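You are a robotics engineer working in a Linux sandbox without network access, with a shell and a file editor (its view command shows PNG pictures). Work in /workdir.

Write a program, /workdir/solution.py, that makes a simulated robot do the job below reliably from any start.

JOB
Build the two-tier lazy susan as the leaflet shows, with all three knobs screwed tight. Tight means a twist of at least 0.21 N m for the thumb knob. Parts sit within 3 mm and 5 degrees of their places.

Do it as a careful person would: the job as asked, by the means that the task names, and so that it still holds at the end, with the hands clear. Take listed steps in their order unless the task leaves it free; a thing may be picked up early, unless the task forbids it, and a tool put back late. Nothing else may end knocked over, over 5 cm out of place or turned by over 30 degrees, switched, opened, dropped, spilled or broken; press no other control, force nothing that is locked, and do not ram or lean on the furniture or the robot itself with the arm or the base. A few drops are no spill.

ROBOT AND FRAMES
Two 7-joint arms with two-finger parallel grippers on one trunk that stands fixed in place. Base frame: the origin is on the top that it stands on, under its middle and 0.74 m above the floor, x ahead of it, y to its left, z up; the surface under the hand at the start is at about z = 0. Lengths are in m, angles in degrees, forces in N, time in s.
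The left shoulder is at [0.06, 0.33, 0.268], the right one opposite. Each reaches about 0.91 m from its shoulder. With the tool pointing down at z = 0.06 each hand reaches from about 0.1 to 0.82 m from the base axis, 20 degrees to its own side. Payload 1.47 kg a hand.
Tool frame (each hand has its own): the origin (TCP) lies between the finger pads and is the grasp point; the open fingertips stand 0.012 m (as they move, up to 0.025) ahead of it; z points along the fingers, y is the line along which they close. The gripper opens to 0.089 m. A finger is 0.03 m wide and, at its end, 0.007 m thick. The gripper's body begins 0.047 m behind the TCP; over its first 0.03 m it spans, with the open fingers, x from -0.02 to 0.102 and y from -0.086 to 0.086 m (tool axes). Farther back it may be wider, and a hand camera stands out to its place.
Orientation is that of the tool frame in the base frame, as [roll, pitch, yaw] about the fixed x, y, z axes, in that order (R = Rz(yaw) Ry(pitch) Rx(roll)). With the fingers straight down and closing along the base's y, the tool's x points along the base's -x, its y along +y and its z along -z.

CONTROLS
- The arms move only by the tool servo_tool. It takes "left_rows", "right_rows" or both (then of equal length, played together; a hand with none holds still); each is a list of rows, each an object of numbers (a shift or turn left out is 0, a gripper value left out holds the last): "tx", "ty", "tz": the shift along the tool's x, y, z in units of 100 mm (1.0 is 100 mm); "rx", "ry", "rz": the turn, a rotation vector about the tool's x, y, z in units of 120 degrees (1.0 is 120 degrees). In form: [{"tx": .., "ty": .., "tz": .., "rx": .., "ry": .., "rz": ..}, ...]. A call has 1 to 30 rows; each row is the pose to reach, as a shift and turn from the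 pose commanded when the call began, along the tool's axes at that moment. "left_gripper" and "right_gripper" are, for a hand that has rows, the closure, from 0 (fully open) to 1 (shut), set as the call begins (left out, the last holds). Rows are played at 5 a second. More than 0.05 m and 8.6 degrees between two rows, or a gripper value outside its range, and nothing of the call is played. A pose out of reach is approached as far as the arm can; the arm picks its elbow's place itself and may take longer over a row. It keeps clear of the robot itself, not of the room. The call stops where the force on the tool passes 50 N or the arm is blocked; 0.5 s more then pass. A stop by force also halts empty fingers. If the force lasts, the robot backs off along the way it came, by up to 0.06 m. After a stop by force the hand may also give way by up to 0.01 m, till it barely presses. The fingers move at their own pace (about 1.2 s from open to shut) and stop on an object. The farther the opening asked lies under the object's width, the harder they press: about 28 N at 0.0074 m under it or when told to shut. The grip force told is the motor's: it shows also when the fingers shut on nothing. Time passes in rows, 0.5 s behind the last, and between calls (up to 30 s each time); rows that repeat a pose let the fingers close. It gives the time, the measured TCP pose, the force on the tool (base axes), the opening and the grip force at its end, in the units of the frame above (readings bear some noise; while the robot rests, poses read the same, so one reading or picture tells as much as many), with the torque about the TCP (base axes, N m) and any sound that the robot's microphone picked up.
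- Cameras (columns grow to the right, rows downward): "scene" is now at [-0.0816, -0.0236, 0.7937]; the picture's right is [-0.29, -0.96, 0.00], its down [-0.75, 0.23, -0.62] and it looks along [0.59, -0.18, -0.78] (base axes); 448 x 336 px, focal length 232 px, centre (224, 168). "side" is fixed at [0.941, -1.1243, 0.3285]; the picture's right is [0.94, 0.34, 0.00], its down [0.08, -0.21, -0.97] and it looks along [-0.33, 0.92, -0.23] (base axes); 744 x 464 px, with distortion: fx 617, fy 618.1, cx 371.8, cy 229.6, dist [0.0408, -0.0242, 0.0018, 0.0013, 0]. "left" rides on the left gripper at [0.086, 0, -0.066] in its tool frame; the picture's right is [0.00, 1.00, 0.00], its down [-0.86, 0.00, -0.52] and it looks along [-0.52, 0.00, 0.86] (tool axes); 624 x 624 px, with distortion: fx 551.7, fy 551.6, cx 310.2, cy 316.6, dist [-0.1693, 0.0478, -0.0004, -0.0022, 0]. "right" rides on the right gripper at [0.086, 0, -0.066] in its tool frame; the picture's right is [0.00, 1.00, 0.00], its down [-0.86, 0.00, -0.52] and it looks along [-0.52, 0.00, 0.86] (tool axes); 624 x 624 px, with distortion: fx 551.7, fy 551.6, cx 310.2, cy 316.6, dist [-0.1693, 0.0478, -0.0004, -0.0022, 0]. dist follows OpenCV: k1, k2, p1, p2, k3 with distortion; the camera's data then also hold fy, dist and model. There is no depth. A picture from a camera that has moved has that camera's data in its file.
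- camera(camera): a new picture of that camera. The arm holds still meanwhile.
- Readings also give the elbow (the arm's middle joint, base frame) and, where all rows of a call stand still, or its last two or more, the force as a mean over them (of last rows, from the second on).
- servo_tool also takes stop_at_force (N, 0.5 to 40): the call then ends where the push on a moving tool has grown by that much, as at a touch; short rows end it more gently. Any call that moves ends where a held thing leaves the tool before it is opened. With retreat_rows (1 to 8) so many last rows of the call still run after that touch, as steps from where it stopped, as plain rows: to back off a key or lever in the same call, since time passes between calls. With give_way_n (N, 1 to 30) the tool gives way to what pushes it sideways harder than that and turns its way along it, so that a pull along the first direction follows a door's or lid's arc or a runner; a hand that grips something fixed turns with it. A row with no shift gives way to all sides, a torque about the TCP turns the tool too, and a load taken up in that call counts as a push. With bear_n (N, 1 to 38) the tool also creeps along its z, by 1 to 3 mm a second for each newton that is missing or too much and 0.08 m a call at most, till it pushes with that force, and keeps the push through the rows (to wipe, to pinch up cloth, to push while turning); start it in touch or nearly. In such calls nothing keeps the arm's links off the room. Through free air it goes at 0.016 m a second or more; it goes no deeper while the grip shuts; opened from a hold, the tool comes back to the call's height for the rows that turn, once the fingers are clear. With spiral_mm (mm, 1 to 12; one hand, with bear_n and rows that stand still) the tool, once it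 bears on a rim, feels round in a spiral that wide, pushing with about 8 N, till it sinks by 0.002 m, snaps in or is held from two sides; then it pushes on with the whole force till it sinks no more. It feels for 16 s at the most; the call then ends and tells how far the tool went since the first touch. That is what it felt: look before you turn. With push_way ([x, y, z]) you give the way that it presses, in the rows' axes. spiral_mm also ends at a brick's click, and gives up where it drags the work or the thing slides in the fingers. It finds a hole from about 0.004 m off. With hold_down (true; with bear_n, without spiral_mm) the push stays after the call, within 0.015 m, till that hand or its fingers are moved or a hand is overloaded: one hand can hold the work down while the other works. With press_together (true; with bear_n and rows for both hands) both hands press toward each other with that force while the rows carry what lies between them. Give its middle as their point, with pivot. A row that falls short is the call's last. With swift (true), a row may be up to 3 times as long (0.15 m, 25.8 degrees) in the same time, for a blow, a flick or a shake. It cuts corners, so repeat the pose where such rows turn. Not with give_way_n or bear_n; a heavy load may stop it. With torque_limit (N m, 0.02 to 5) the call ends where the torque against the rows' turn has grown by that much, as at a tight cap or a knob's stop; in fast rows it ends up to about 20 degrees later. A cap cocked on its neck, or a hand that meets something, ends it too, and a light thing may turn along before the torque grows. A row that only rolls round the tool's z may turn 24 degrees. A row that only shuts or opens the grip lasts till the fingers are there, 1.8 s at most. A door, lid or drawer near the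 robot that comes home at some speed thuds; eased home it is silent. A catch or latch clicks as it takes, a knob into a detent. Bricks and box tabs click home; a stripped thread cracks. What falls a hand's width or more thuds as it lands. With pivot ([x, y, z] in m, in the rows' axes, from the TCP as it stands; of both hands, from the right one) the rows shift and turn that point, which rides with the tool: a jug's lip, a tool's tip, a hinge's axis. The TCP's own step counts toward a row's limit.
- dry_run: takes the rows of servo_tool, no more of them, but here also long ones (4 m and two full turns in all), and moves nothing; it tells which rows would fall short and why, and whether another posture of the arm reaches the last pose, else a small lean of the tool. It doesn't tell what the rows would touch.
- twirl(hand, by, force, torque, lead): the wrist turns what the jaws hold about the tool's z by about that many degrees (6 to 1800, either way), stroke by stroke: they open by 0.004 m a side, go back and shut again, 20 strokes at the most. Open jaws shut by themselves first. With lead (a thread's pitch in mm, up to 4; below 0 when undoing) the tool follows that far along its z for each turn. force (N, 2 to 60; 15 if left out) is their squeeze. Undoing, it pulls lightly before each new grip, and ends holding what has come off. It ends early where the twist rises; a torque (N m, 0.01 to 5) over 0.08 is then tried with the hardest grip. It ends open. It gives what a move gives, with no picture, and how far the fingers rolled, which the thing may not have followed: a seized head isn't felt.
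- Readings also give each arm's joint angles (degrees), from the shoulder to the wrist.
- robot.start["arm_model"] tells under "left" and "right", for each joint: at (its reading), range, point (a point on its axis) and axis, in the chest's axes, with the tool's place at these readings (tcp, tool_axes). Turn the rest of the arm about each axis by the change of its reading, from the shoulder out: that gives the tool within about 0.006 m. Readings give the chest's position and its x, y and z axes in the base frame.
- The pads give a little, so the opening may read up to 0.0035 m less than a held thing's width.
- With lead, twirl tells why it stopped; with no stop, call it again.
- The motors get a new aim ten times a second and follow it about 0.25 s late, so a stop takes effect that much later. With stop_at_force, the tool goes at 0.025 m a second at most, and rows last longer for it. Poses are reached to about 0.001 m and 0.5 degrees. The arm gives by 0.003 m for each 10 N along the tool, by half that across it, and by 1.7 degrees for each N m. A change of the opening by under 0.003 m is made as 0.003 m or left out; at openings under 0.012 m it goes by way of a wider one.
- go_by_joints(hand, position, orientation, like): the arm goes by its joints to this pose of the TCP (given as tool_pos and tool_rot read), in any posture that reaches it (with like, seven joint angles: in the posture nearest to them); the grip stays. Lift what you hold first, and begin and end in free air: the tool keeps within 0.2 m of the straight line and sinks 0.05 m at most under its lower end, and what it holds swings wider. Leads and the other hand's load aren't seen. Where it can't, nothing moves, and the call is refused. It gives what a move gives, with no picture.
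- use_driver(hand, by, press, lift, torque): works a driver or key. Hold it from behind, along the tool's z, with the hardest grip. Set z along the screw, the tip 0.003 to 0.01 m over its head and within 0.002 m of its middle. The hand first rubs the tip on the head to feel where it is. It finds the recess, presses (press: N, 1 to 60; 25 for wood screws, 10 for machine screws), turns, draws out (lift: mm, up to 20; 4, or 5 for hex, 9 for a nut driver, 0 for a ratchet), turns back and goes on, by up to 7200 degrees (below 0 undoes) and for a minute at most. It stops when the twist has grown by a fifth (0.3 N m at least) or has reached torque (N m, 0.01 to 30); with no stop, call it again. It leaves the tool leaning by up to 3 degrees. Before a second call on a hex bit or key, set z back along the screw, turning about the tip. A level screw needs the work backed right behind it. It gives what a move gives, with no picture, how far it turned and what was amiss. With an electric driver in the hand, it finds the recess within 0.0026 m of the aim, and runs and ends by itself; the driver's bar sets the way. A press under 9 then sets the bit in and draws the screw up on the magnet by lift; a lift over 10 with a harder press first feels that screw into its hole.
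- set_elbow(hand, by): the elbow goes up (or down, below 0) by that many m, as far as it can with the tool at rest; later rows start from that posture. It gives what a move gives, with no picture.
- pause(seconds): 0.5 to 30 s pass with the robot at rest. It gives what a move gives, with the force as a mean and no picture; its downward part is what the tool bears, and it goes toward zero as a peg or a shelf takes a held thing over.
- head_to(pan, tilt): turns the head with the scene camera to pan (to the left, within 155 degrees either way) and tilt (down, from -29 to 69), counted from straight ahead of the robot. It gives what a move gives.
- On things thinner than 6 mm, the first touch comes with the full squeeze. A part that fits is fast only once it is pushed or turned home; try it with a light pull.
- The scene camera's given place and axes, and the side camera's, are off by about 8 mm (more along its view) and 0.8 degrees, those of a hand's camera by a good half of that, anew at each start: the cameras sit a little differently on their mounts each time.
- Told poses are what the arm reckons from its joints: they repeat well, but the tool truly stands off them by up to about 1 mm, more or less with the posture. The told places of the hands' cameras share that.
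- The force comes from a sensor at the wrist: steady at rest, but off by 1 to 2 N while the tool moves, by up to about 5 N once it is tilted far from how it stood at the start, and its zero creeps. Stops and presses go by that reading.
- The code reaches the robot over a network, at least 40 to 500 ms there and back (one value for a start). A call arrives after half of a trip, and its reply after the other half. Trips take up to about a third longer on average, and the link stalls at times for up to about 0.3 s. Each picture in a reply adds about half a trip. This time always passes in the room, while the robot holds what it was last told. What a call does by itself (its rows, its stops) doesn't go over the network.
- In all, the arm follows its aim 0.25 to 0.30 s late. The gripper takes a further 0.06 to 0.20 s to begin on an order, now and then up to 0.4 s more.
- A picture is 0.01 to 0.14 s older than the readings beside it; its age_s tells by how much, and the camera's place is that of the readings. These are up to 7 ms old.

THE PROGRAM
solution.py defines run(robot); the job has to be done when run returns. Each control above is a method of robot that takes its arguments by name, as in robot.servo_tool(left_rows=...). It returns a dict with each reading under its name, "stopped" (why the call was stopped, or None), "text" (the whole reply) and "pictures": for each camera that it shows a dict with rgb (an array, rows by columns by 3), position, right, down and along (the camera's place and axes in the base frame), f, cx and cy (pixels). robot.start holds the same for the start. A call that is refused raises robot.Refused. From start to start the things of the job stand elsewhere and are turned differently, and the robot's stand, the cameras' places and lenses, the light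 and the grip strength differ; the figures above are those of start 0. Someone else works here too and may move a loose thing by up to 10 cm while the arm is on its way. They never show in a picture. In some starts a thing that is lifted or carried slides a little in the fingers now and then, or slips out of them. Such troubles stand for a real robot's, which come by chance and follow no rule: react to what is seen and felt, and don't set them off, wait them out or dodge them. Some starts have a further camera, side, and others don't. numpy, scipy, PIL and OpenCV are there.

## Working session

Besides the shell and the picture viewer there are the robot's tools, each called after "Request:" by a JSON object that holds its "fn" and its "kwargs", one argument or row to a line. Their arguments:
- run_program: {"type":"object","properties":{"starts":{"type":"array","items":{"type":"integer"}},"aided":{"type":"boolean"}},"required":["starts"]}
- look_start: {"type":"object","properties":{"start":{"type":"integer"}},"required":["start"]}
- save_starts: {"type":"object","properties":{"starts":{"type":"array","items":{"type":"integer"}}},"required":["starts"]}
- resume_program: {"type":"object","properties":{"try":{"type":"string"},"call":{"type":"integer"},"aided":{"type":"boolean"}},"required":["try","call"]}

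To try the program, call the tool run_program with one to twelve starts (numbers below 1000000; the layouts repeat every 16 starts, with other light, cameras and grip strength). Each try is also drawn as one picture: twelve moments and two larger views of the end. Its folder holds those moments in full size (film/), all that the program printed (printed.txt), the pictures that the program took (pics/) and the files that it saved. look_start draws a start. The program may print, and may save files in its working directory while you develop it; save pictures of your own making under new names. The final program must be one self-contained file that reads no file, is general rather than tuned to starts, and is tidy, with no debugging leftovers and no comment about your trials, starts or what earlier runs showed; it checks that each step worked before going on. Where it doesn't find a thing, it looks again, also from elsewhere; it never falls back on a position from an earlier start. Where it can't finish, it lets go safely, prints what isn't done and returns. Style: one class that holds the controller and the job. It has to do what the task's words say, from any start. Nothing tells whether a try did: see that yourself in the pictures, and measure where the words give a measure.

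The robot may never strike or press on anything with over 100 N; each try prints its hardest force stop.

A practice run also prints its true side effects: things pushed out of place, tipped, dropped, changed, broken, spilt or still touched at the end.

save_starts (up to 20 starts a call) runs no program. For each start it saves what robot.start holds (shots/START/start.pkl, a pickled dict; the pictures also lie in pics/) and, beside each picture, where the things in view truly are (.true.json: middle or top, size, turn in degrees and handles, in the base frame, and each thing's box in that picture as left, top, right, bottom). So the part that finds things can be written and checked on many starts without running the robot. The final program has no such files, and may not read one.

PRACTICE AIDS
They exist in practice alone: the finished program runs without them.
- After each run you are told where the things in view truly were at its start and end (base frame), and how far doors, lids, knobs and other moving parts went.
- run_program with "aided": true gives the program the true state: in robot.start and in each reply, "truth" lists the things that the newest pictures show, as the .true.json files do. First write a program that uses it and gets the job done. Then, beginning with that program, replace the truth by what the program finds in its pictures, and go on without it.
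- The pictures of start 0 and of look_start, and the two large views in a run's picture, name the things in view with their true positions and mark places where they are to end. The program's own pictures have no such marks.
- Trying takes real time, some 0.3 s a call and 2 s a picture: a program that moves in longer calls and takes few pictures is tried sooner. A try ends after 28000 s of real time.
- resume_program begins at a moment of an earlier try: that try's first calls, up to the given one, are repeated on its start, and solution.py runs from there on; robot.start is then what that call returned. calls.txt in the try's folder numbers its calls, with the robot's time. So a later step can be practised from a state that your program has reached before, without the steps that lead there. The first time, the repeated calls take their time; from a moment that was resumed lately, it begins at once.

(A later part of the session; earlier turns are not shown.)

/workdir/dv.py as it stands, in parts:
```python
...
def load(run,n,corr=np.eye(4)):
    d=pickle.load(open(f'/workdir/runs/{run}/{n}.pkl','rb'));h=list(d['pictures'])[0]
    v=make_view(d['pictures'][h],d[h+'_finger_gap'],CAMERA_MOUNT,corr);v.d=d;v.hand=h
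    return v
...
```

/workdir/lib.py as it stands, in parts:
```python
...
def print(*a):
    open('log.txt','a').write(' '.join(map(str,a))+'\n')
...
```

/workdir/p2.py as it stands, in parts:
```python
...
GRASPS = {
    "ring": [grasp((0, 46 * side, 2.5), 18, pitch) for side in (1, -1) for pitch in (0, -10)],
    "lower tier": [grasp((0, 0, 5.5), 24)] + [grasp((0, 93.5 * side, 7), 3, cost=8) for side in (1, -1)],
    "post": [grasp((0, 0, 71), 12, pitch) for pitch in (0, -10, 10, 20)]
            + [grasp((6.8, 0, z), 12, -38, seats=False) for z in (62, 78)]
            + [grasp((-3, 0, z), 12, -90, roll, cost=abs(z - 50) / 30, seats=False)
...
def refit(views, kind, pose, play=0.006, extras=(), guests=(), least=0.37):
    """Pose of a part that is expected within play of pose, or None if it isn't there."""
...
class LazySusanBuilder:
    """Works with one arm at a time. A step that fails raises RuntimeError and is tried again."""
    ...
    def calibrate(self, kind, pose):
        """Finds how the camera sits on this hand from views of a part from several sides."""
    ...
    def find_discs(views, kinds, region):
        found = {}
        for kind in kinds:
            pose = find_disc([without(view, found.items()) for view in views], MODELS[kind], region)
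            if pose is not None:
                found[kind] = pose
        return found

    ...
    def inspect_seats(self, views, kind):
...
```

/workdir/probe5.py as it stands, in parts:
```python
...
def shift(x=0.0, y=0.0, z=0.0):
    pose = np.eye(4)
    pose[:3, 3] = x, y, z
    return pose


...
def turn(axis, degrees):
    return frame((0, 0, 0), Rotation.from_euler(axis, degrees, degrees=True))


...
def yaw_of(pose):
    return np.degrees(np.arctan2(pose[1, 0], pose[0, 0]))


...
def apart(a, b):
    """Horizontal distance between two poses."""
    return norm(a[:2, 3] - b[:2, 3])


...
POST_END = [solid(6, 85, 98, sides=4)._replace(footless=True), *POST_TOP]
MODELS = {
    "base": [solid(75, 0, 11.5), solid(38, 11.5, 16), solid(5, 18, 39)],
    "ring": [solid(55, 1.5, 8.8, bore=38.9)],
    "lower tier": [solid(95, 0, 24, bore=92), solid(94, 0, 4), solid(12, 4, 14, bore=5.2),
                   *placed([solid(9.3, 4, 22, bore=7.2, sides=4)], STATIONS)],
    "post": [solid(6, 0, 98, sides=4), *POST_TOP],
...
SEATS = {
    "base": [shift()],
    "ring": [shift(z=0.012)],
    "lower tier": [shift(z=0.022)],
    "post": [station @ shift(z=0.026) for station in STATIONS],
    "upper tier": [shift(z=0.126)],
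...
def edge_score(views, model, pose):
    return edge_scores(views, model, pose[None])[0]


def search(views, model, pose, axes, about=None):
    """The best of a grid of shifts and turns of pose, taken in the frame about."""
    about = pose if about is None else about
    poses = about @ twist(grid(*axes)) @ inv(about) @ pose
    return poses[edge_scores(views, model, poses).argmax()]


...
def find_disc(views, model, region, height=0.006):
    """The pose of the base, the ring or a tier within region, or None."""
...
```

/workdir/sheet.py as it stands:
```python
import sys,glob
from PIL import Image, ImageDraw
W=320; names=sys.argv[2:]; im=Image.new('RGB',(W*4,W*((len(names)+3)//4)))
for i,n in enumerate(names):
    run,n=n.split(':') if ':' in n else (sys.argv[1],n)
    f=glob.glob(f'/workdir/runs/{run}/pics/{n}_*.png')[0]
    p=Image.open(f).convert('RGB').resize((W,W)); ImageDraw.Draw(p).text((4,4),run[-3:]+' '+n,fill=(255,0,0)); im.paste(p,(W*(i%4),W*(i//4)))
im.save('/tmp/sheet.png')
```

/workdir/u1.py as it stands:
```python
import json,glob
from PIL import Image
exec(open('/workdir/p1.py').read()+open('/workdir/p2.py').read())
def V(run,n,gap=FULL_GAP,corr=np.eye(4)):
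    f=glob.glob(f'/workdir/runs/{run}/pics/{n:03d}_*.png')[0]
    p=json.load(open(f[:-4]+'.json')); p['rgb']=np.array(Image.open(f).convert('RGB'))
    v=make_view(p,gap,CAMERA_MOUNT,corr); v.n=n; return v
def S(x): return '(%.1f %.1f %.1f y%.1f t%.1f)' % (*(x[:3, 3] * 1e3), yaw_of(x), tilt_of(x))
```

```bash
cd /workdir && cat p1.py
```

```text
"""Builds the two-tier lazy susan: ball ring, lower tier, three posts, upper tier, three knobs.

Parts are found by fitting their edges to the hand cameras' pictures. Poses are 4 x 4
matrices in the base frame; a part's own frame has its origin at the middle of its foot.
"""
from collections import namedtuple
from contextlib import suppress
from functools import lru_cache
from itertools import product
from types import SimpleNamespace

import cv2
import numpy as np
from numpy.linalg import inv, norm
from scipy.optimize import least_squares
from scipy.spatial import Delaunay
from scipy.spatial.transform import Rotation

MM = 0.001
DEG = np.pi / 180


# ---------------------------------------------------------------- poses

def shift(x=0.0, y=0.0, z=0.0):
    pose = np.eye(4)
    pose[:3, 3] = x, y, z
    return pose


def frame(position, rotation):
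    pose = shift(*position)
    pose[:3, :3] = rotation.as_matrix()
    return pose


def turn(axis, degrees):
    return frame((0, 0, 0), Rotation.from_euler(axis, degrees, degrees=True))


def twist(vector):
    """The pose, or stack of poses, for a shift followed by a rotation vector."""
    vector = np.asarray(vector, float)
    pose = np.tile(np.eye(4), vector.shape[:-1] + (1, 1))
    pose[..., :3, :3] = Rotation.from_rotvec(vector[..., 3:]).as_matrix()
    pose[..., :3, 3] = vector[..., :3]
    return pose


def apply(pose, points):
    return np.asarray(points) @ np.swapaxes(pose[..., :3, :3], -1, -2) + pose[..., None, :3, 3]


def wrap(degrees, period=360):
    return (degrees + period / 2) % period - period / 2


def yaw_of(pose):
    return np.degrees(np.arctan2(pose[1, 0], pose[0, 0]))


def tilt_of(pose):
    return np.degrees(np.arccos(np.clip(pose[2, 2], -1, 1)))


def levelled(pose):
    return shift(*pose[:3, 3]) @ turn("z", yaw_of(pose))


def apart(a, b):
    """Horizontal distance between two poses."""
    return norm(a[:2, 3] - b[:2, 3])


def angle_between(a, b):
    return np.degrees(np.arccos(np.clip((np.trace(a[:3, :3].T @ b[:3, :3]) - 1) / 2, -1, 1)))


def span(half, step):
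    count = round(half / step)
    return np.arange(-count, count + 1) * step


def grid(*axes):
    return np.stack(np.meshgrid(*axes, indexing="ij"), -1).reshape(-1, len(axes)).astype(float)


# ---------------------------------------------------------------- shapes

Solid = namedtuple("Solid", "radius bore z0 z1 sides x y yaw footless", defaults=(0.0, 0.0, 0.0, False))


def solid(radius, z0, z1, bore=0, sides=0):
    """An upright cylinder, or a prism whose radius is half its width over the flats (mm)."""
    return Solid(radius * MM, bore * MM, z0 * MM, z1 * MM, sides)


STATIONS = [turn("z", angle) @ shift(0.066) for angle in (0, 120, 240)]


def placed(model, poses):
    """Upright copies of a model's solids at these poses."""
    return [shape._replace(x=pose[0, 3], y=pose[1, 3], yaw=yaw_of(pose) * DEG,
                           z0=shape.z0 + pose[2, 3], z1=shape.z1 + pose[2, 3]) for pose in poses for shape in model]


POST_TOP = [solid(5.5, 98, 100, sides=4)._replace(footless=True), solid(2.8, 100, 113.3)]
POST_HEAD = shift(z=0.1)
POST_END = [solid(6, 85, 98, sides=4)._replace(footless=True), *POST_TOP]
MODELS = {
    "base": [solid(75, 0, 11.5), solid(38, 11.5, 16), solid(5, 18, 39)],
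    "ring": [solid(55, 1.5, 8.8, bore=38.9)],
    "lower tier": [solid(95, 0, 24, bore=92), solid(94, 0, 4), solid(12, 4, 14, bore=5.2),
                   *placed([solid(9.3, 4, 22, bore=7.2, sides=4)], STATIONS)],
    "post": [solid(6, 0, 98, sides=4), *POST_TOP],
    "upper tier": [solid(95, 0, 15.8, bore=92), solid(94, 0, 4), *placed([solid(4, 3.9, 4)], STATIONS)],
    "knob": [solid(7.9, 0, 16.7), solid(13.3, 16.7, 29.4)],
}
SEATS = {
    "base": [shift()],
    "ring": [shift(z=0.012)],
    "lower tier": [shift(z=0.022)],
    "post": [station @ shift(z=0.026) for station in STATIONS],
    "upper tier": [shift(z=0.126)],
    "knob": [station @ shift(z=0.130) for station in STATIONS],
}
LEAFLET_LEAN = turn("y", -29)
LEAFLET_DRAWINGS = [(-0.152, 0.063), (-0.051, 0.057), (0.05, 0.076), (0.151, 0.07), (0.05, 0.204), (0.151, 0.178)]

CAMERA_MOUNT = shift(0.0864, 0, -0.0671) @ turn("xyz", (-31.14, 0, 90))


def middle_of(kind):
    return shift(z=max(shape.z1 for shape in MODELS[kind]) / 2)


def fingertip(gap):
    """How far the fingertips stand ahead of the TCP at this opening."""
    return np.sqrt(0.055 ** 2 - (gap / 2 - 0.009) ** 2) - 0.030


def finger_boxes(gap):
    """Boxes (low corner, high corner) round the fingers, in the tool frame."""
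    tip, inner = fingertip(gap), gap / 2
    boxes = [((-0.015, inner, tip - 0.021), (0.015, inner + 0.007, tip)),
             ((-0.015, inner, tip - 0.045), (0.015, inner + 0.013, tip - 0.021)),
             ((-0.018, inner + 0.002, tip - 0.072), (0.018, inner + 0.03, tip - 0.045))]
    return np.sort([np.multiply(box, (1, side, 1)) for box in boxes for side in (1, -1)], axis=1)


def corners(shape, spacing):
    """Points round the lower and the upper end of a solid."""
    count = shape.sides or max(12, int(2 * np.pi * shape.radius / spacing))
    angles = shape.yaw + (np.arange(count) + 0.5) * 2 * np.pi / count
    radius = shape.radius / (np.cos(np.pi / count) if shape.sides else 1)
    ring = np.c_[shape.x + radius * np.cos(angles), shape.y + radius * np.sin(angles)]
    return np.array([np.c_[ring, np.full(count, z)] for z in (shape.z0, shape.z1)])


def inside(model, points, margin=0.15 * MM):
    hit = np.zeros(points.shape[:-1], bool)
    for shape in model:
        level = (points[..., 2] > shape.z0 + margin) & (points[..., 2] < shape.z1 - margin)
        x, y = points[level, 0] - shape.x, points[level, 1] - shape.y
        r = np.hypot(x, y)
        if shape.sides:
            r *= np.cos(wrap(np.arctan2(y, x) - shape.yaw, 2 * np.pi / shape.sides))
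        hit[level] |= (r < shape.radius - margin) & (r > shape.bore + margin if shape.bore else True)
    return hit


def cloud(model, spacing):
    """Points that fill a model."""
    points = np.vstack([grid(shape.x + span(1.5 * shape.radius, spacing), shape.y + span(1.5 * shape.radius, spacing),
                             np.linspace(shape.z0, shape.z1, 2 + int((shape.z1 - shape.z0) / spacing / 2)))
                        for shape in model])
    rims = [np.vstack(corners(shape, spacing)) for shape in model]
    return np.vstack([points[inside(model, points, margin=-0.1 * MM)], *rims])


CLOUDS = {kind: cloud(model, 4 * MM) for kind, model in MODELS.items()}


def wall_edges(shape, radius, eye, spacing):
    """Yields points and tangents along the edges of a solid's outer or inner wall."""
    centre = np.array([shape.x, shape.y, 0])
    if shape.sides:
        half = radius * np.tan(np.pi / shape.sides)
        count = max(2, int(2 * half / spacing))
        faces = shape.yaw + np.arange(shape.sides) * 2 * np.pi / shape.sides
        angles = np.repeat(faces, count)
        along = np.tile(np.linspace(-0.7, 0.7, count) * half, shape.sides)
        uprights, distance = faces + np.pi / shape.sides, np.hypot(radius, half)
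    else:
        count = int(np.clip(2 * np.pi * radius / spacing, 10, 120))
        angles, along = np.arange(count) * 2 * np.pi / count, np.zeros(count)
        dx, dy, _ = eye - centre
        spread = np.arccos(radius / max(radius, np.hypot(dx, dy)))
        uprights = np.arctan2(dy, dx) + np.array([-spread, spread] if radius == shape.radius else [])
        distance = radius
    outward = np.c_[np.cos(angles), np.sin(angles), 0 * angles]
    tangents = np.c_[-np.sin(angles), np.cos(angles), 0 * angles]
    for z in (shape.z0, shape.z1)[shape.footless:]:
        yield centre + radius * outward + along[:, None] * tangents + (0, 0, z), tangents
    count = min(int((shape.z1 - shape.z0) / spacing / 1.5), 16)
    heights = np.linspace(shape.z0, shape.z1, count + 2)[1:-1]
    for angle in uprights:
        yield (centre + grid(distance * np.cos(angle), distance * np.sin(angle), heights),
               np.tile((0, 0, 1.0), (count, 1)))


def outline(model, eye, spacing):
    """Points and tangents of the edges that can be seen from eye, in the model's frame."""
    edges = [edge for shape in model for radius in (shape.radius, shape.bore) if radius
             for edge in wall_edges(shape, radius, eye, spacing)]
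    points, tangents = (np.vstack(column) for column in zip(*edges))
    rays = (eye - points) / norm(eye - points, axis=1, keepdims=True)
    steps = np.r_[0.6:6:0.7, 6:40:2] * MM
    seen = ~inside(model, points[:, None] + rays[:, None] * steps[:, None]).any(1)
    return points[seen], tangents[seen]


# ---------------------------------------------------------------- pictures

def told_pose(picture):
    return frame(picture["position"], Rotation.from_matrix(np.c_[picture["right"], picture["down"], picture["along"]]))


def told_mount(picture, tool):
    """Where the robot takes a hand camera to sit on the tool; offsets within the readings' noise are ignored."""
    offset = (inv(tool @ CAMERA_MOUNT) @ told_pose(picture))[:3, 3]
    return CAMERA_MOUNT @ shift(*offset * (np.abs(offset) > 1.2 * MM))


def make_view(picture, gap, mount, correction):
    """A hand camera's picture with its lens, its pose and the tool's pose."""
    told = told_pose(picture)
    rgb = np.ascontiguousarray(picture["rgb"], np.uint8)
    view = SimpleNamespace(
        rgb=rgb, tone=cv2.GaussianBlur(np.sqrt(rgb.astype(np.float32) + 8), (0, 0), 0.8),
        focal=np.array([picture["f"], picture.get("fy", picture["f"])]),
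        centre=np.array([picture["cx"], picture["cy"]]),
        distortion=np.asarray(picture.get("dist", np.zeros(5)), float),
        told=told, tool=told @ inv(mount), gap=gap, edges=None, dark=None)
    correct_view(view, correction)
    return view


def correct_view(view, correction):
    """Sets the camera's true pose and masks the fingers out."""
    view.pose = view.told @ correction
    view.hidden = np.ones(view.rgb.shape[:2], np.uint8)
    view.hidden[4:-4, 4:-4] = 0
    for low, high in finger_boxes(view.gap):
        paint(view.hidden, view, apply(view.tool, grid(*zip(low, high))), border=4)


def pixels(view, points):
    """Pixels of points given in the camera's own frame."""
    depth = np.maximum(points[..., 2], 0.01)
    x, y = points[..., 0] / depth, points[..., 1] / depth
    k1, k2, p1, p2, k3 = view.distortion
    r2 = np.minimum(x * x + y * y, 1.5)
    radial = 1 + r2 * (k1 + r2 * (k2 + r2 * k3))
    u = x * radial + 2 * p1 * x * y + p2 * (r2 + 2 * x * x)
    v = y * radial + 2 * p2 * x * y + p1 * (r2 + 2 * y * y)
    return np.stack([u, v], -1) * view.focal + view.centre


def project(view, points):
    return pixels(view, apply(inv(view.pose), points))


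def on_plane(view, uv, z):
    """The points at height z that these pixels show."""
    lens = np.vstack([np.c_[np.diag(view.focal), view.centre], (0, 0, 1)])
    xy = cv2.undistortPoints(np.array(uv, float).reshape(-1, 1, 2), lens, view.distortion)[:, 0]
    rays = np.c_[xy, np.ones(len(xy))] @ view.pose[:3, :3].T
    return view.pose[:3, 3] + rays * (z - view.pose[2, 3]) / np.minimum(rays[:, 2:], -0.01)


def nearest(view, uv):
    """Row and column indices of pixels; those outside the picture fall on its hidden border."""
    rows, columns = view.hidden.shape
    return (np.clip(uv[..., 1] + 0.5, 0, rows - 1).astype(int),
            np.clip(uv[..., 0] + 0.5, 0, columns - 1).astype(int))


def paint(mask, view, points, border=0):
    hull = cv2.convexHull(np.clip(project(view, points), -2000, 3000).round().astype(np.int32))
    cv2.fillConvexPoly(mask, hull, 1)
    if border:
        cv2.polylines(mask, [hull], True, 1, 2 * border)


def silhouette(view, kind, pose, border=0):
    mask = np.zeros_like(view.hidden)
    for shape in MODELS[kind]:
        paint(mask, view, apply(pose, np.vstack(corners(shape, 4 * MM))), border)
    return mask


def without(view, things):
    """A copy of the view in which these (kind, pose) things are masked out."""
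    masks = [silhouette(view, kind, pose, border=3) for kind, pose in things]
    return SimpleNamespace(**{**vars(view), "hidden": np.max([view.hidden, *masks], axis=0)})


def colour_mask(view, hues, saturation):
    hsv = cv2.cvtColor(cv2.blur(view.rgb, (5, 5)), cv2.COLOR_RGB2HSV)
    return cv2.inRange(hsv, (hues[0] // 2, int(255 * saturation), 20), (hues[1] // 2, 255, 255)) > 0


def teal_mask(view):
    return colour_mask(view, (130, 215), 0.25)


def round_kernel(size):
    return cv2.getStructuringElement(cv2.MORPH_ELLIPSE, (size, size))


def dark_mask(view):
    """Compact patches that are blacker than their surroundings and not merely teal in shadow."""
    if view.dark is None:
        rgb = cv2.blur(view.rgb, (3, 3)).astype(np.float32)
        greenish = np.maximum(rgb[..., 1] - rgb[..., 0], 0)
        light = rgb.max(2) + 2 * greenish + np.maximum(rgb[..., 0] - rgb[..., 2], 0)
        size = int(0.045 * view.focal[0] / max(view.pose[2, 3] - 0.1, 0.15))
        around = cv2.morphologyEx(light, cv2.MORPH_CLOSE, np.ones((size, size), np.uint8))
        dark = (light < np.minimum(0.57 * around, 160)) & (greenish < 12)
        view.dark = cv2.morphologyEx(dark.astype(np.uint8), cv2.MORPH_OPEN, round_kernel(13))
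    return view.dark > view.hidden


def edge_maps(view):
    """For eight directions, how clearly an edge crosses near each pixel (0 to 255)."""
    if view.edges is None:
        dx, dy = (cv2.Sobel(view.tone, cv2.CV_32F, *order, scale=1 / 8) for order in ((1, 0), (0, 1)))
        xx, xy, yy = (dx * dx).sum(2), (dx * dy).sum(2), (dy * dy).sum(2)
        faint = max(0.08, 2.5 * float(np.sqrt(np.median(xx + yy))))
        ways = [(float(np.cos(a)), float(np.sin(a))) for a in np.arange(8) * np.pi / 8]
        slopes = [np.sqrt(np.abs(xx * c * c + xy * 2 * c * s + yy * s * s)) for c, s in ways]
        maps = []
        for k in range(8):
            clear = np.maximum(slopes[k] - 1.5 * slopes[k - 4], 0) ** 2
            near = cv2.dilate(255 * clear / (clear + faint ** 2), np.ones((3, 3), np.uint8))
            maps.append(cv2.GaussianBlur(near, (0, 0), 1).astype(np.uint8))
        view.edges = np.array(maps)
    return view.edges


# ---------------------------------------------------------------- fitting shapes to pictures

def model_edges(view, model, to_camera):
    """Edge points of a model that face the camera, with their pixels and normals."""
    eye = inv(to_camera)[:3, 3]
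    points, tangents = outline(model, eye, 5 * norm(eye) / view.focal[0])
    uv = pixels(view, apply(to_camera, points))
    along = pixels(view, apply(to_camera, points + 0.1 * MM * tangents)) - uv
    return points, uv, along[:, ::-1] * (-1, 1) / (norm(along, axis=1, keepdims=True) + 1e-12)


def edge_scores(views, model, poses):
    """For a stack of similar poses, the share of the model's edges that the pictures bear out."""
    found, seen = np.zeros(len(poses)), np.zeros(len(poses))
    extent = max(np.hypot(shape.x, shape.y) + shape.radius for shape in model)
    for view in views:
        to_camera = inv(view.pose) @ poses
        middle = to_camera[len(poses) // 2]
        if norm(middle[:2, 3]) > 0.75 * middle[2, 3] + extent:
            continue
        points, _, normals = (edges[::1 + len(edges) // 150] for edges in model_edges(view, model, middle))
        ways = np.round(np.arctan2(normals[:, 1], normals[:, 0]) * 8 / np.pi).astype(int) % 8
        for first in range(0, len(poses) if len(points) else 0, 200):
            batch = slice(first, first + 200)
            at = nearest(view, pixels(view, apply(to_camera[batch], points)))
            shown = view.hidden[at] == 0
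            found[batch] += (edge_maps(view)[(ways, *at)] * shown).mean(1) / 255
            seen[batch] += shown.mean(1)
    return found / (seen + 0.3)


def edge_score(views, model, pose):
    return edge_scores(views, model, pose[None])[0]


def search(views, model, pose, axes, about=None):
    """The best of a grid of shifts and turns of pose, taken in the frame about."""
    about = pose if about is None else about
    poses = about @ twist(grid(*axes)) @ inv(about) @ pose
    return poses[edge_scores(views, model, poses).argmax()]


def find_edges(view, uv, normals, reach):
    """Offset along each normal to the likeliest edge, and that edge's weight (0 to 1)."""
    offsets = span(2 * reach + 1.5, 0.5)
    at = (uv[:, None] + normals[:, None] * offsets[:, None]).astype(np.float32)
    profile = cv2.remap(view.tone, at, None, cv2.INTER_LINEAR, borderMode=cv2.BORDER_REPLICATE)
    slope = norm(profile[:, 2:] - profile[:, :-2], axis=2)
    before, middle, after = slope[:, :-2], slope[:, 1:-1], slope[:, 2:]
    offsets = offsets[2:-2]
    weight = middle ** 2 / (middle ** 2 + 0.2 ** 2)
    merit = ((middle >= before) & (middle > after)) * weight * np.exp(-0.5 * (offsets / reach) ** 2)
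    best = np.arange(len(uv)), merit.argmax(1)
    bend = np.minimum(before[best] - 2 * middle[best] + after[best], -1e-6)
    fine = np.clip(0.25 * (before[best] - after[best]) / bend, -0.25, 0.25)
    return offsets[best[1]] + fine, weight[best] * (merit[best] > 0)


def fit(views, model, pose, freedom, about=None, reach=4):
    """Refines a pose on the pictures' edges; returns it with the share of edges that match.

    freedom is the doubt in the pose along (mm) and round (degrees) the axes of the frame about.
    """
    about = pose if about is None else about
    scale = np.multiply(freedom, [MM] * 3 + [DEG] * 3)
    x, quality = np.zeros(6), 0.0
    for width in np.maximum(reach * 0.7 ** np.arange(7), 1.3):
        trials = about @ twist((x + 1e-3 * np.eye(7, 6, -1)) * scale) @ inv(about) @ pose
        matches = []
        for view in views:
            to_camera = inv(view.pose) @ trials
            points, uv, normals = model_edges(view, model, to_camera[0])
            shown = view.hidden[nearest(view, uv)] == 0
            if shown.sum() > 5:
                points, uv, normals = points[shown], uv[shown], normals[shown]
                slopes = 1e3 * ((pixels(view, apply(to_camera[1:], points)) - uv) * normals).sum(2).T
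                matches.append((slopes, *find_edges(view, uv, normals, width)))
        if not matches:
            return pose, 0.0
        slopes, offsets, weights = (np.concatenate(column) for column in zip(*matches))
        step = np.zeros(6)
        for _ in range(4):
            trust = weights / (1 + ((slopes @ step - offsets) / (0.4 * width)) ** 2) / (1 + width) ** 2
            step = np.linalg.solve(slopes.T * trust @ slopes + np.eye(6), slopes.T * trust @ offsets - x)
        x += step
        quality = float(np.mean(weights * np.exp(-0.5 * (slopes @ step - offsets) ** 2)))
    return about @ twist(x * scale) @ inv(about) @ pose, quality


def sweep(views, model, starts, region, step, count):
    """The best separate places for a model within region (x, y, half depth, half width)."""
    x, y, depth, width = region
    tile = twist(grid(span(12 * step, step), span(12 * step, step), 0, 0, 0, 0))
    peaks = []
    for start, (dx, dy) in product(starts, grid(span(depth, 25 * step), span(width, 25 * step))):
        poses = tile @ shift(x + dx, y + dy) @ start
        scores = edge_scores(views, model, poses)
        peaks.append((scores.max(), poses[scores.argmax()]))
    return distinct(peaks)[:count]


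def distinct(rated):
    """The poses of (rating, pose) pairs, best first, without repeats of the same place."""
    kept = []
    for _, pose in sorted(rated, key=lambda pair: -pair[0]):
        if all(apart(pose, other) > 0.018 for other in kept):
            kept.append(pose)
    return kept


def round_solids(model):
    return [shape for shape in model if not (shape.x or shape.y)]


def fit_disc(views, model, pose, play=0.008, guests=()):
    """Pose of the base, the ring or a tier within play of pose; its match as a whole and at the stations.

    guests are the solids of parts that may or may not stand at the stations.
    """
    plain = round_solids(model)
    marks = model[len(plain):]
    near = span(play, 1.5 * MM)
    level = search(views, plain, pose, (near, near, span(play, 3 * MM), 0, 0, 0))
    found, quality = fit(views, plain, level, (4, 4, 4, 3, 3, 0))
    for lean in sorted(grid(span(18 * DEG, 9 * DEG), span(18 * DEG, 9 * DEG)), key=norm)[1:21]:
        if 0.15 < quality < 0.64:
            near, leans = span(4.5 * MM, 1.5 * MM), span(3 * DEG, 3 * DEG)
            start = twist((*level[:2, 3], pose[2, 3] + 0.9 * plain[0].radius * norm(lean), *lean, 0))
            leaning = search(views, plain, start, (near, near, span(0.012, 4 * MM), leans, leans, 0))
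            other = fit(views, plain, leaning, (4, 4, 4, 3, 3, 0), reach=6)
            found, quality = other if other[1] > quality + 0.08 else (found, quality)
    if not marks:
        return found, quality, quality
    turned = [found @ turn("z", angle) for angle in range(-60, 60, 10)]
    fine = twist(grid(0, 0, span(1.5 * MM, 1.5 * MM), 0, 0, span(5 * DEG, DEG)))
    scores = np.array([sum(edge_scores(views, shapes, start @ fine).reshape(3, -1).max(0)
                           for shapes in (marks, guests) if shapes) for start in turned])
    coarse, step = np.unravel_index(scores.argmax(), scores.shape)
    return *fit(views, model, turned[coarse] @ fine[step], (2, 2, 2, 2, 2, 1), reach=2), scores.max()


def find_disc(views, model, region, height=0.006):
    """The pose of the base, the ring or a tier within region, or None."""
    best, found = 0.48, None
    for start in sweep(views, round_solids(model), [shift(z=height)], region, 4 * MM, 4):
        if best < 0.63 and not all(view.hidden[nearest(view, project(view, start[None, :3, 3]))] for view in views):
            pose, *match = fit_disc(views, model, start)
            if min(match) > best:
                best, found = min(match), pose
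    return found


def standing_posts(views, region):
    """Yields poses of what may be posts that stand upright or lean in their holders."""
    model, near, leans = MODELS["post"], span(3 * MM, MM), span(10 * DEG, DEG)
    starts = [shift(z=0.008) @ turn("z", angle) for angle in (0, 30, 60)]
    for spot in sweep(views, POST_END, starts, region, 2.5 * MM, 10):
        tops = [search(views, POST_END, spot @ turn("z", angle), (near, near, 2 * near, 0, 0, 0))
                for angle in range(0, 90, 15)]
        top = max(tops, key=lambda pose: edge_score(views, POST_END, pose))
        yield search(views, model, top, (0, 0, 0, leans, leans, 0), top @ POST_HEAD)


def post_heads(view, region):
    """Ratings and poses of what looks like the upper end of a level post, along a picture's straight edges."""
    parts = [POST_TOP, [solid(6, 40, 98, sides=4)._replace(footless=True), *POST_TOP]]
    slides = twist(grid(0.006, span(9 * MM, 1.5 * MM), np.r_[-10:44:2] * MM, 0, 0, 0))
    rated = []
    for colour, height in ((0, 0.025), (1, 0.07), (2, 0.04)):
        lines = cv2.createLineSegmentDetector().detect(view.rgb[..., colour].copy())[0]
        for ends, way in product([] if lines is None else lines.reshape(-1, 2, 2), (1, -1)):
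            a, b = on_plane(view, ends[::way], height)
            if 0.03 < norm(b - a) < 0.13 and np.all(np.abs(a[:2] - region[:2]) < region[2:]):
                heads = shift(*b) @ turn("yz", (90, np.arctan2(b[1] - a[1], b[0] - a[0]) / DEG)) @ slides
                scores = np.min([edge_scores([view], part, heads @ inv(POST_HEAD)) for part in parts], 0)
                rated.append((scores.max(), heads[scores.argmax()]))
    return [(rating, head) for kept in distinct(rated) for rating, head in rated if head is kept]


def fallen_posts(views, region):
    """Yields poses of what may be posts that lie or lean; the other pictures tell each one's depth and slope."""
    model = MODELS["post"]
    steps = (span(2 * MM, MM), 0, np.r_[-66:70:3] * MM, 0, span(12 * DEG, 3 * DEG), 0)
    heads = [(rating, head, view) for view in views for rating, head in post_heads(view, region)]
    for _, head, view in sorted(heads, key=lambda found: -found[0])[:24]:
        sight = (view.pose - head)[:3, 3]
        across = np.cross(sight, head[:3, 2])
        axes = np.c_[np.cross(across, sight), across, sight]
        about = frame(head[:3, 3], Rotation.from_matrix(axes / norm(axes, axis=0)))
        starts = [about @ turn("y", slope) @ inv(about) @ head @ turn("z", roll) @ inv(POST_HEAD)
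                  for slope, roll in product(span(54, 27), (0, 30, 60))]
        yield max((search(views, model, start, steps, about) for start in starts),
                  key=lambda pose: edge_score(views, model, pose) + edge_score(views, POST_TOP, pose))


def post_evidence(views, pose):
    """How well the second-best picture bears out both a whole post and its upper end."""
    scores = [0, 0]
    for view in views:
        if not view.hidden[nearest(view, project(view, apply(pose, grid(0, 0, (0.03, 0.114)))))].any():
            scores.append(min(edge_score([view], model, pose) for model in (MODELS["post"], POST_TOP)))
    return sorted(scores)[-2]


def find_posts(views, candidates, least):
    """Those candidates whose match reaches least, best first."""
    middle = shift(z=0.06)
    rated = []
    for start in candidates:
        pose, quality = fit(views, MODELS["post"], start, (2, 2, 3, 1.5, 1.5, 8), start @ middle, reach=3)
        match = min(quality, 1.2 * post_evidence(views, pose))
        if match > least:
            rated.append((match, levelled(pose @ middle) if tilt_of(pose) < 3.5 else pose @ middle))
    return [pose @ inv(middle) for pose in distinct(rated)]


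def knob_overlap(views, pose):
    """How well a knob at pose covers a black patch in the best three pictures (0 to 1)."""
    shares = []
    for view in views:
        shape = silhouette(view, "knob", pose)
        x, y, width, height = cv2.boundingRect(shape)
        window = np.s_[max(y - height // 4, 0):y + height * 5 // 4, max(x - width // 4, 0):x + width * 5 // 4]
        shown, dark = shape[window] > view.hidden[window], dark_mask(view)[window]
        if shown.sum() > 0.9 * shape[window].sum():
            shares.append((shown & dark).sum() / (shown.sum() + (dark > shown).sum() / 2))
    return sum(sorted(shares)[-3:]) / np.clip(len(shares), 2, 3)


def fit_knob(views, spot):
    """Rating and pose of the knob whose middle is near spot, whether it stands, lies or is upside down."""
    model, near = MODELS["knob"], span(6 * MM, 1.5 * MM)
    rated = []
    for lean in [np.eye(4), turn("y", 180)] + [turn("yz", (82, angle)) for angle in range(0, 360, 30)]:
        pose = search(views, model, spot @ lean @ shift(z=-0.02), (near, near, span(0.016, 2 * MM), 0, 0, 0), spot)
        lying = abs(lean[2, 2]) < 0.5
        pose, quality = fit(views, model, pose, (2, 2, 2, 15 * lying, 12 * lying, 0), pose @ shift(z=0.02))
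        buried = apply(pose, CLOUDS["knob"])[:, 2].min() < -0.005
        rated.append((quality + knob_overlap(views, pose) - buried, pose))
    return max(rated, key=lambda pair: pair[0])


def find_knobs(views, region):
    spots = []
    for view in views:
        _, _, stats, centres = cv2.connectedComponentsWithStats(dark_mask(view).astype(np.uint8))
        for (*_, width, height, area), centre in zip(stats[1:], centres[1:]):
            if area > max(400, 0.35 * max(width, height) ** 2):
                spots += [shift(*on_plane(view, centre, z)[0]) for z in np.r_[8:50:5, 138:160:5] * MM]
    spots = [(knob_overlap(views, spot @ shift(z=-0.02)), spot) for spot in spots
             if np.all(np.abs(spot[:2, 3] - region[:2]) < region[2:])]
    fits = [fit_knob(views, spot) for spot in distinct([pair for pair in spots if pair[0] > 0.5])]
    return distinct([pair for pair in fits if pair[0] > 1.2])


def find_leaflet(views):
    """Pose of the middle of the leaflet's foot, from the teal drawings on it."""
    drawn = np.array([(0, y + dy, z + dz) for y, z in LEAFLET_DRAWINGS
                      for dy, dz in grid((-0.02, 0.02), (-0.02, 0.02))])
    blank = np.vstack([grid(0, span(0.2, 0.05), (0.003, 0.138)), grid(0, span(0.2, 0.1), (0.04, 0.1)),
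                       grid(0, (-0.25, 0.25), (0.05, 0.08, 0.19)), grid(0, (-0.15, -0.05), 0.19)])
    places = grid(np.arange(0.15, 0.55, 0.01), span(0.4, 0.01), 0, 0, 0, span(24 * DEG, 2 * DEG))
    poses = twist(places)
    scores = np.zeros(len(poses))
    for view in views:
        teal = teal_mask(view) & (view.hidden == 0)
        for points, sign in ((drawn, 1), (blank, -1)):
            scores += sign * teal[nearest(view, project(view, apply(poses @ LEAFLET_LEAN, points)))].sum(1)
    return twist(np.average(places, 0, np.exp((scores - scores.max()) / 1.5))) if scores.max() > 10 else None
```

```bash
cd /workdir && cat idx.py; python idx.py 037_start140 | awk 'NR<=32 || NR>=95' | cut -c1-120 | head -120
```

```text
import json,glob,os,sys
run=sys.argv[1]
fs=sorted(f for f in glob.glob(f'/workdir/runs/{run}/pics/*.json') if '000_' not in f and 'true' not in f)
cams=[l.split() for l in open(f'/workdir/runs/{run}/calls.txt') if 'camera' in l]
out=[];prev=False
for f,c in list(zip(fs,cams))[36:]:
    high=json.load(open(f))['position'][2]>.42
    if not (high and prev): out.append('%s/%s%s%s'%(c[0],os.path.basename(f)[:3],os.path.basename(f)[4],'^' if high else ''))
    prev=high
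print(' '.join(out))
111/134r^ 116/141r 118/143r 123/149l 125/151l 132/159l 134/161l 140/168l 143/171l 145/173l 153/182l 155/184l 160/190l 16
```

```bash
cd /workdir && cat > u10.py <<'E'
import sys,glob,json,os
exec(open('/workdir/u1.py').read())
run='037_start140'
fs=sorted(f for f in glob.glob(f'/workdir/runs/{run}/pics/*.json') if 'true' not in f)
print(' '.join('%s%s:%.2f'%(os.path.basename(f)[:3],os.path.basename(f)[4],json.load(open(f))['position'][2]) for f in fs[:32]))
E
python u10.py; python idx.py 037_start140 | cut -c900-2000
```

```text
000l:0.31 000r:0.31 000s:0.79 000s:0.46 011l:0.42 013l:0.42 018r:0.42 021r:0.42 027r:0.44 030r:0.44 032r:0.44 034r:0.44 037r:0.44 040r:0.28 042r:0.33 045r:0.28 047r:0.27 054l:0.44 056l:0.44 058l:0.44 061l:0.44 063l:0.44 066l:0.29 068l:0.32 071l:0.28 073l:0.27 079l:0.25 082l:0.25 090l:0.19 092l:0.13 099l:0.11 103l:0.13
```

```bash
cd /workdir && cat > u10.py <<'E'
import sys,glob,json,os,pickle
exec(open('/workdir/u1.py').read())
run='037_start140'
def cal(run,scan,pics,side):
    views=[V(run,n) for n in scan]
    half=(0.56,0.3*side,0.28,0.45)
    discs=LazySusanBuilder.find_discs(views,("lower tier","upper tier","base"),half)
    gauge=min(discs,key=lambda kind: apart(discs[kind],shift(0.5,half[1]))+(kind=='base'))
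    b=LazySusanBuilder.__new__(LazySusanBuilder); b.hand='x'; b.corrections={}
    it=iter([V(run,n) for n in pics]); b.look_at=lambda *a: next(it)
    b.calibrate(gauge,discs[gauge]); return b.corrections['x'],discs
if __name__=='__main__':
    c,d=cal(run,(54,56,58,61,63),(66,68,71,73),1); print(S(c),{k:S(v) for k,v in d.items()})
    c2,d=cal(run,(27,30,32,34,37),(40,42,45,47),-1); print(S(c2),{k:S(v) for k,v in d.items()})
    pickle.dump((c,c2),open('cal140.pkl','wb'))
E
python u10.py; ls runs/037_start140/pics/ | grep png | awk -F_ '$1>=495 && $1<=562' | tr '\n' ' '
```

```text
(-6.7 -2.0 -1.8 y-1.6 t0.9) {'upper tier': '(412.5 400.8 9.1 y1.8 t1.9)', 'base': '(463.1 30.9 2.3 y-0.0 t2.7)'}
(2.9 2.4 -4.8 y-0.3 t0.3) {'lower tier': '(438.9 -301.6 5.4 y34.5 t0.4)', 'base': '(470.2 37.8 -4.5 y0.0 t1.7)'}
497_right.png 505_right.png 507_right.png 509_right.png 511_right.png 513_right.png 518_left.png 520_left.png 522_left.png 524_left.png 526_left.png 530_left.png 532_left.png 539_left.png 541_left.png 547_left.png 550_left.png 560_left.png 562_left.png 
```

```bash
cd /workdir && cat > u11.py <<'E'
import pickle
exec(open('/workdir/u1.py').read())
run='037_start140'
cl,cr=pickle.load(open('cal140.pkl','rb'))
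views=[V(run,n,corr=cl) for n in (530,532)]
pose=find_disc(views,MODELS['lower tier'],(0.47,0.03,0.05,0.05),0.022); print('tier',S(pose))
b=LazySusanBuilder.__new__(LazySusanBuilder)
b.axis=shift(*pose[:2,3],0)@turn('z',yaw_of(pose)); b.built={k:[] for k in SEATS}; b.loose={k:[] for k in GRASPS}
for k in ('base','ring','lower tier'): b.built[k]=SEATS[k]
for seat in SEATS['post']:
    p=refit(views,'post',b.axis@seat,0.009,least=0.48)
    print(S(b.axis@seat), None if p is None else (S(p),apart(p,b.axis@seat),edge_score(views,POST_END,p)))
    if p is not None: b.built['post'].append(seat)
b.inspect_seats(views,'post'); print(S(b.axis),len(b.built['post']),[S(p) for p in b.loose['post']])
for seat in SEATS['post']:
    p=refit(views,'post',b.axis@seat,0.009,least=0.48)
    print(S(b.axis@seat), None if p is None else (S(p),apart(p,b.axis@seat),edge_score(views,POST_END,p)))
E
python u11.py
```

```text
tier (471.4 33.9 23.7 y-15.4 t0.6)
(535.0 16.3 26.0 y-15.4 t0.0) None
(454.8 97.8 26.0 y104.6 t0.0) ('(455.1 98.7 31.4 y105.0 t0.1)', np.float64(0.0008873271962017502), np.float64(0.6112774709406471))
(424.4 -12.4 26.0 y-135.4 t0.0) ('(422.9 -10.8 23.5 y-135.7 t0.0)', np.float64(0.0021506414381670795), np.float64(0.6659909696567838))
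(471.4 33.9 1.7 y-15.5 t0.0) 1 ['(455.1 98.6 31.5 y104.9 t0.1)']
(535.0 16.3 27.7 y-15.5 t0.0) None
(454.9 97.9 27.7 y104.5 t0.0) ('(455.1 98.7 31.7 y105.1 t0.1)', np.float64(0.0008528340261418577), np.float64(0.6119776152686447))
(424.3 -12.3 27.7 y-135.5 t0.0) ('(422.9 -10.8 23.4 y-135.8 t0.0)', np.float64(0.0020135651144562268), np.float64(0.6736383442265796))
```

```bash
cd /workdir; grep -l "0.0024" p2_0*.py; grep -n "apart(pose, self.axis @ seat)" p2_0*.py | cut -c1-190; ls runs
```

```text
Always restore the newest validated build: cp solution_031.py solution.py
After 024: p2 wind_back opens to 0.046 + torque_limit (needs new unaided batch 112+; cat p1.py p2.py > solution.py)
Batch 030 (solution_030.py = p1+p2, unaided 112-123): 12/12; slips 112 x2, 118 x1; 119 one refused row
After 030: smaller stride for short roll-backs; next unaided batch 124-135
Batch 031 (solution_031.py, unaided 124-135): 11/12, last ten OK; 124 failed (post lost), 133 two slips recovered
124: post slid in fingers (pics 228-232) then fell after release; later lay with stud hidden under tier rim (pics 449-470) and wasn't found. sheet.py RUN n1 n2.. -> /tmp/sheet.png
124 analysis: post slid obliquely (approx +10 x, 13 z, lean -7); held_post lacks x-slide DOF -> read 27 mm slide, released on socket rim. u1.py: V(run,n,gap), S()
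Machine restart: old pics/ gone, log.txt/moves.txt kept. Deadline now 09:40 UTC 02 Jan
probe4.py (copy to solution.py, resume aided at a held-post camera call) saves slide.pkl=(shots[(picture,gap,truth)],correction); cases 031_start124:196 022_start18:191 022_start83:311 023_start87:214 019_start51:204
slides/*.pkl hold the probe4 pictures
Only the last 12 tries can be resumed. 124 truth: slide 16 mm + tilt 8 (top toward camera), old fit read 25 mm. u2.py: cases(), HOLD
u3.py held_post2 (depth along sight ray + lean 12 deg) fits 124 well; probe5.py makes a test set (grips at known offsets) -> slides/
probe5 resume points: 031_start127:130 128:128 130:130 131:130 134:128 135:132; saves set.pkl=[(shots,corr,hold)]
u4.py allcases() -> (name, views, true hold, misfit) from slides/*.set
test set: old fit up to 14 mm off at foot for swung posts, held_post2 ~2 mm (2 z outliers of 6). Next: pick variant, put in p2.held_post, rerun unaided 124 + new starts 136+
new held_post in p2 = solution_037.py; validate with unaided 124,136-146 (fallback solution_031.py)
Batch 037 (solution_037.py, unaided 124,136-146): 11/12, 9 of last 10; 124 ok after 3 slips; 140 FAILED: 4 slips, lower tier with 2 posts ended off base, knob pushed 4 cm
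p2_018.py
p2_019.py
p2_020.py
p2_021.py
p2_022.py
p2_023.py
p2_031.py
p2_037.py
p2_018.py:622:            if pose is not None and self.is_seated(kind, pose) and apart(pose, self.axis @ seat) < doubt:
p2_019.py:626:            if pose is not None and self.is_seated(kind, pose) and apart(pose, self.axis @ seat) < doubt:
p2_020.py:633:            if pose is not None and self.is_seated(kind, pose) and apart(pose, self.axis @ seat) < doubt:
p2_021.py:642:            if pose is not None and self.is_seated(kind, pose) and apart(pose, self.axis @ seat) < doubt:
p2_022.py:642:            if pose is not None and self.is_seated(kind, pose) and apart(pose, self.axis @ seat) < doubt:
p2_023.py:653:            if pose is not None and self.is_seated(kind, pose) and apart(pose, self.axis @ seat) < doubt:
p2_031.py:654:            if pose is not None and self.is_seated(kind, pose) and apart(pose, self.axis @ seat) < doubt:
p2_037.py:660:            if pose is not None and self.is_seated(kind, pose) and apart(pose, self.axis @ seat) < doubt:
003_start0
004_start0
005_start0
006_start3
007_start2
008_start2
009_start2
010_start1
010_start10
010_start7
010_start8
011_start2
012_start0
012_start1
012_start10
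012_start3
012_start4
012_start7
013_start0
013_start1
013_start10
013_start13
013_start4
013_start7
014_start3
015_start12
016_start1
016_start11
016_start12
016_start13
016_start14
016_start15
016_start4
016_start5
016_start6
016_start7
016_start8
016_start9
017_start16
017_start17
017_start18
017_start19
017_start20
017_start23
017_start24
017_start26
017_start27
017_start28
017_start29
017_start8
018_start17
018_start18
018_start19
018_start26
018_start29
018_start32
018_start35
018_start36
018_start37
018_start38
018_start39
018_start42
019_start29
019_start32
019_start36
019_start38
019_start39
019_start50
019_start51
019_start52
019_start55
019_start60
019_start61
019_start63
020_start64
020_start65
020_start66
020_start67
020_start68
020_start70
021_start69
021_start72
021_start73
021_start74
021_start75
021_start76
022_start18
022_start38
022_start67
022_start73
022_start77
022_start78
022_start79
022_start80
022_start81
022_start82
022_start83
022_start84
023_start77
023_start84
023_start85
023_start86
023_start87
023_start88
023_start89
023_start90
023_start91
023_start92
023_start93
023_start94
024_start100
024_start101
024_start102
024_start103
024_start104
024_start105
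024_start106
024_start107
024_start108
024_start109
024_start110
024_start111
025_start104
026_start104
027_start104
028_start104
029_start104
030_start112
030_start113
030_start114
030_start115
030_start116
030_start117
030_start118
030_start119
030_start120
030_start121
030_start122
030_start123
031_start124
031_start125
031_start126
031_start127
031_start128
031_start129
031_start130
031_start131
031_start132
031_start133
031_start134
031_start135
032_start124
033_start124
034_start131
035_start134
036_start135
037_start124
037_start136
037_start137
037_start138
037_start139
037_start140
037_start141
037_start142
037_start143
037_start144
037_start145
037_start146
```

```bash
cd /workdir; grep -h "refit" runs/023_start85/log.txt | grep " post " | head -8 | cut -c1-220; cat > u12.py <<'E'
import re,glob,numpy as np
rows=[]
for f in sorted(glob.glob('/workdir/runs/0[12]*/log.txt')):
    if f.split('/')[3][:3]<'019': continue
    for l in open(f):
        m=re.search(r'refit \[v\d+ v\d+\] post \((\S+) (\S+) (\S+) y\S+ t\S+\) 0.009 => \((\S+) (\S+) (\S+) y\S+ t(\S+)\) T<(\S+) (\S+) (\S+) y\S+ t(\S+)>',l)
        if m:
            g=m.groups()
            v=[float(x) if x!='None' else 0 for x in g]
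            rows.append((f.split('/')[3],l.split()[0],np.hypot(v[3]-v[0],v[4]-v[1]),v[5]-v[2],v[6],np.hypot(v[7]-v[0],v[8]-v[1]),v[9],v[10]))
A=np.array([r[2:] for r in rows]); print(len(A))
ok=(A[:,3]<4)&(abs(A[:,4]-26)<2)
print('seated',ok.sum(),'apart pct',np.percentile(A[ok,0],[50,90,99,100]).round(2),'rise',np.percentile(A[ok,1],[0,1,10,50,90,99,100]).round(2))
for r,o in zip(rows,ok):
    if not o or r[2]>2.0 or r[3]>2.5: print(r[0],r[1],np.round(r[2:],1))
E
python u12.py
```

```text
 131  312.1   refit [v131] post (702.4 -343.5 10.3 y-0.7 t0.0) => (701.3 -341.6 5.0 y1.9 t0.0) T<703.0 -345.0 9.0 y92.0 t0> 
 131  312.1   refit [v131] post (701.3 -341.6 5.0 y1.9 t0.0) => (701.2 -341.6 5.0 y2.8 t0.1) T<703.0 -345.0 9.0 y92.0 t0> 
 133  316.0   refit [v131 v133] post (701.3 -341.6 5.0 y1.9 t0.0) => (702.9 -344.3 10.1 y1.5 t0.0) T<703.0 -345.0 9.0 y92.0 t0> 
 133  316.0   refit [v133] post (702.9 -344.3 10.1 y1.5 t0.0) => (703.3 -344.2 11.9 y1.5 t0.0) T<703.0 -345.0 9.0 y92.0 t0> 
 135  317.9   refit [v131 v133 v135] post (702.9 -344.3 10.1 y1.5 t0.0) => (702.9 -344.2 10.4 y1.9 t0.1) T<703.0 -345.0 9.0 y92.0 t0> 
 135  317.9   refit [v135] post (702.9 -344.2 10.4 y1.9 t0.1) => (703.3 -344.1 11.9 y2.2 t0.1) T<703.0 -345.0 9.0 y92.0 t0> 
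 156  365.4   refit [v154 v156] post (687.2 -57.6 26.4 y-14.7 t0.0) 0.009 => None T<607.0 23.0 26.0 y106.0 t0> 
 156  365.4   refit [v154 v156] post (605.9 22.8 26.4 y105.3 t0.0) 0.009 => (606.0 22.9 27.3 y105.5 t0.0) T<607.0 23.0 26.0 y106.0 t0> 
350
seated 343 apart pct [0.28 0.5  1.02 1.14] rise [-1.4  -0.9  -0.3   0.5   1.4   2.46  3.1 ]
020_start67 488 [ 0.2 -0.6  0.  45.9 26.  74. ]
020_start67 495 [ 0.3  0.9  0.  45.3 26.  74. ]
020_start67 525 [ 0.5  0.6  0.  44.9 26.  74. ]
020_start67 573 [ 0.4  1.1  0.  38.8 26.  73. ]
020_start67 604 [ 0.4 -0.2  0.1 39.2 26.  73. ]
020_start67 639 [ 0.3  0.6  0.  38.7 26.  73. ]
021_start75 250 [ 0.1  1.   0.  54.4 26.  90. ]
023_start86 184 [ 0.3  3.1  0.   0.7 26.   0. ]
023_start86 214 [ 0.3  3.   0.   0.7 26.   0. ]
023_start86 214 [ 0.6  2.8  0.1  1.7 26.   0. ]
```

```bash
cd /workdir && cat > u13.py <<'E'
import glob,collections,re
D=collections.defaultdict(list)
for d in sorted(glob.glob('/workdir/runs/0*_start*')):
    b,s=d.split('/')[-1].split('_start')
    if b<'016' or b in('020','021','025','026','027','028','029','032','033','034','035','036'): continue
    try: t=open(d+'/printed.txt').read()
    except: continue
    n=len(re.findall('left the tool|slipped out',t)); m=t.count('Setback')-n
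    D[int(s)%16].append('%s:%d/%d'%(s,n,m))
for k in sorted(D): print(k,' '.join(D[k]))
E
python u13.py; python idx.py 037_start140
```

```text
0 16:0/0 32:0/4 32:0/0 80:1/7 112:2/0 128:0/0 144:0/0
1 1:0/0 17:0/3 17:0/0 81:0/0 113:0/0 129:0/0 145:0/0
2 18:2/10 18:1/1 50:0/0 18:0/0 82:1/0 114:0/0 130:0/0 146:0/0
3 19:0/8 19:0/0 35:0/0 51:0/0 67:2/0 83:2/0 115:0/0 131:0/0
4 4:1/0 20:0/0 36:0/4 36:0/0 52:0/0 84:2/6 84:1/0 100:0/0 116:0/0 132:0/1
5 5:0/2 37:0/0 85:0/0 101:0/1 117:0/1 133:2/0
6 6:1/1 38:1/7 38:1/7 38:2/1 86:0/0 102:0/0 118:1/0 134:0/0
7 7:0/0 23:0/0 39:0/3 39:0/1 55:0/1 87:0/0 103:0/1 119:0/2 135:0/0
8 8:0/8 24:1/0 8:2/1 88:1/0 104:0/3 120:0/0 136:0/0
9 9:0/0 73:0/1 89:0/1 105:0/0 121:0/0 137:0/0
10 26:1/3 26:0/0 42:0/0 90:0/0 106:0/0 122:0/1 138:0/0
11 11:1/4 27:0/2 91:1/2 107:0/0 123:0/0 139:0/0
12 12:0/0 28:0/0 60:0/0 92:0/0 108:2/1 124:1/7 124:3/1 140:4/5
13 13:0/1 29:1/7 29:1/8 29:2/0 61:1/0 77:1/1 77:2/1 93:0/0 109:0/0 125:0/1 141:0/1
14 14:0/0 78:0/3 94:0/0 110:0/0 126:0/0 142:0/0
15 15:0/0 63:0/0 79:0/1 111:0/0 127:0/0 143:0/0
111/134r^ 116/141r 118/143r 123/149l 125/151l 132/159l 134/161l 140/168l 143/171l 145/173l 153/182l 155/184l 160/190l 162/192l 168/198l 178/210r 180/212r 183/215r 185/217r 191/224r 194/227r 196/229r 204/238r 206/240r 209/243r 211/245r 213/247r 219/254r 226/261r^ 250/287l 252/289l 257/294r 259/297r 262/300r 264/302r 270/308r 273/311r 275/313r 283/322r 285/324r 288/327r 290/330r 296/336r 299/339r 301/341r 309/350r 311/352r 314/355r 316/357r 322/363r 330/372r 332/374r 338/380r 344/387r^ 368/412l 370/414l 375/419r 377/421r 383/427r 391/436r 393/438r 396/441r 398/443r 404/449r 411/457r^ 435/482l 437/484l 442/489r 444/491r 450/497r 457/505r^ 481/530l 483/532l 490/539l 492/541l 498/547l 501/550l 510/560l^ 536/587l 538/589l 545/596l^ 571/623l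 573/625l 580/632l^ 606/659l 608/661l 615/668l
```

```bash
cd /workdir && python sheet.py 037_start140 254 263 302 308 357 363 374 380 421 427 443 449
```

```text
(no output)
```

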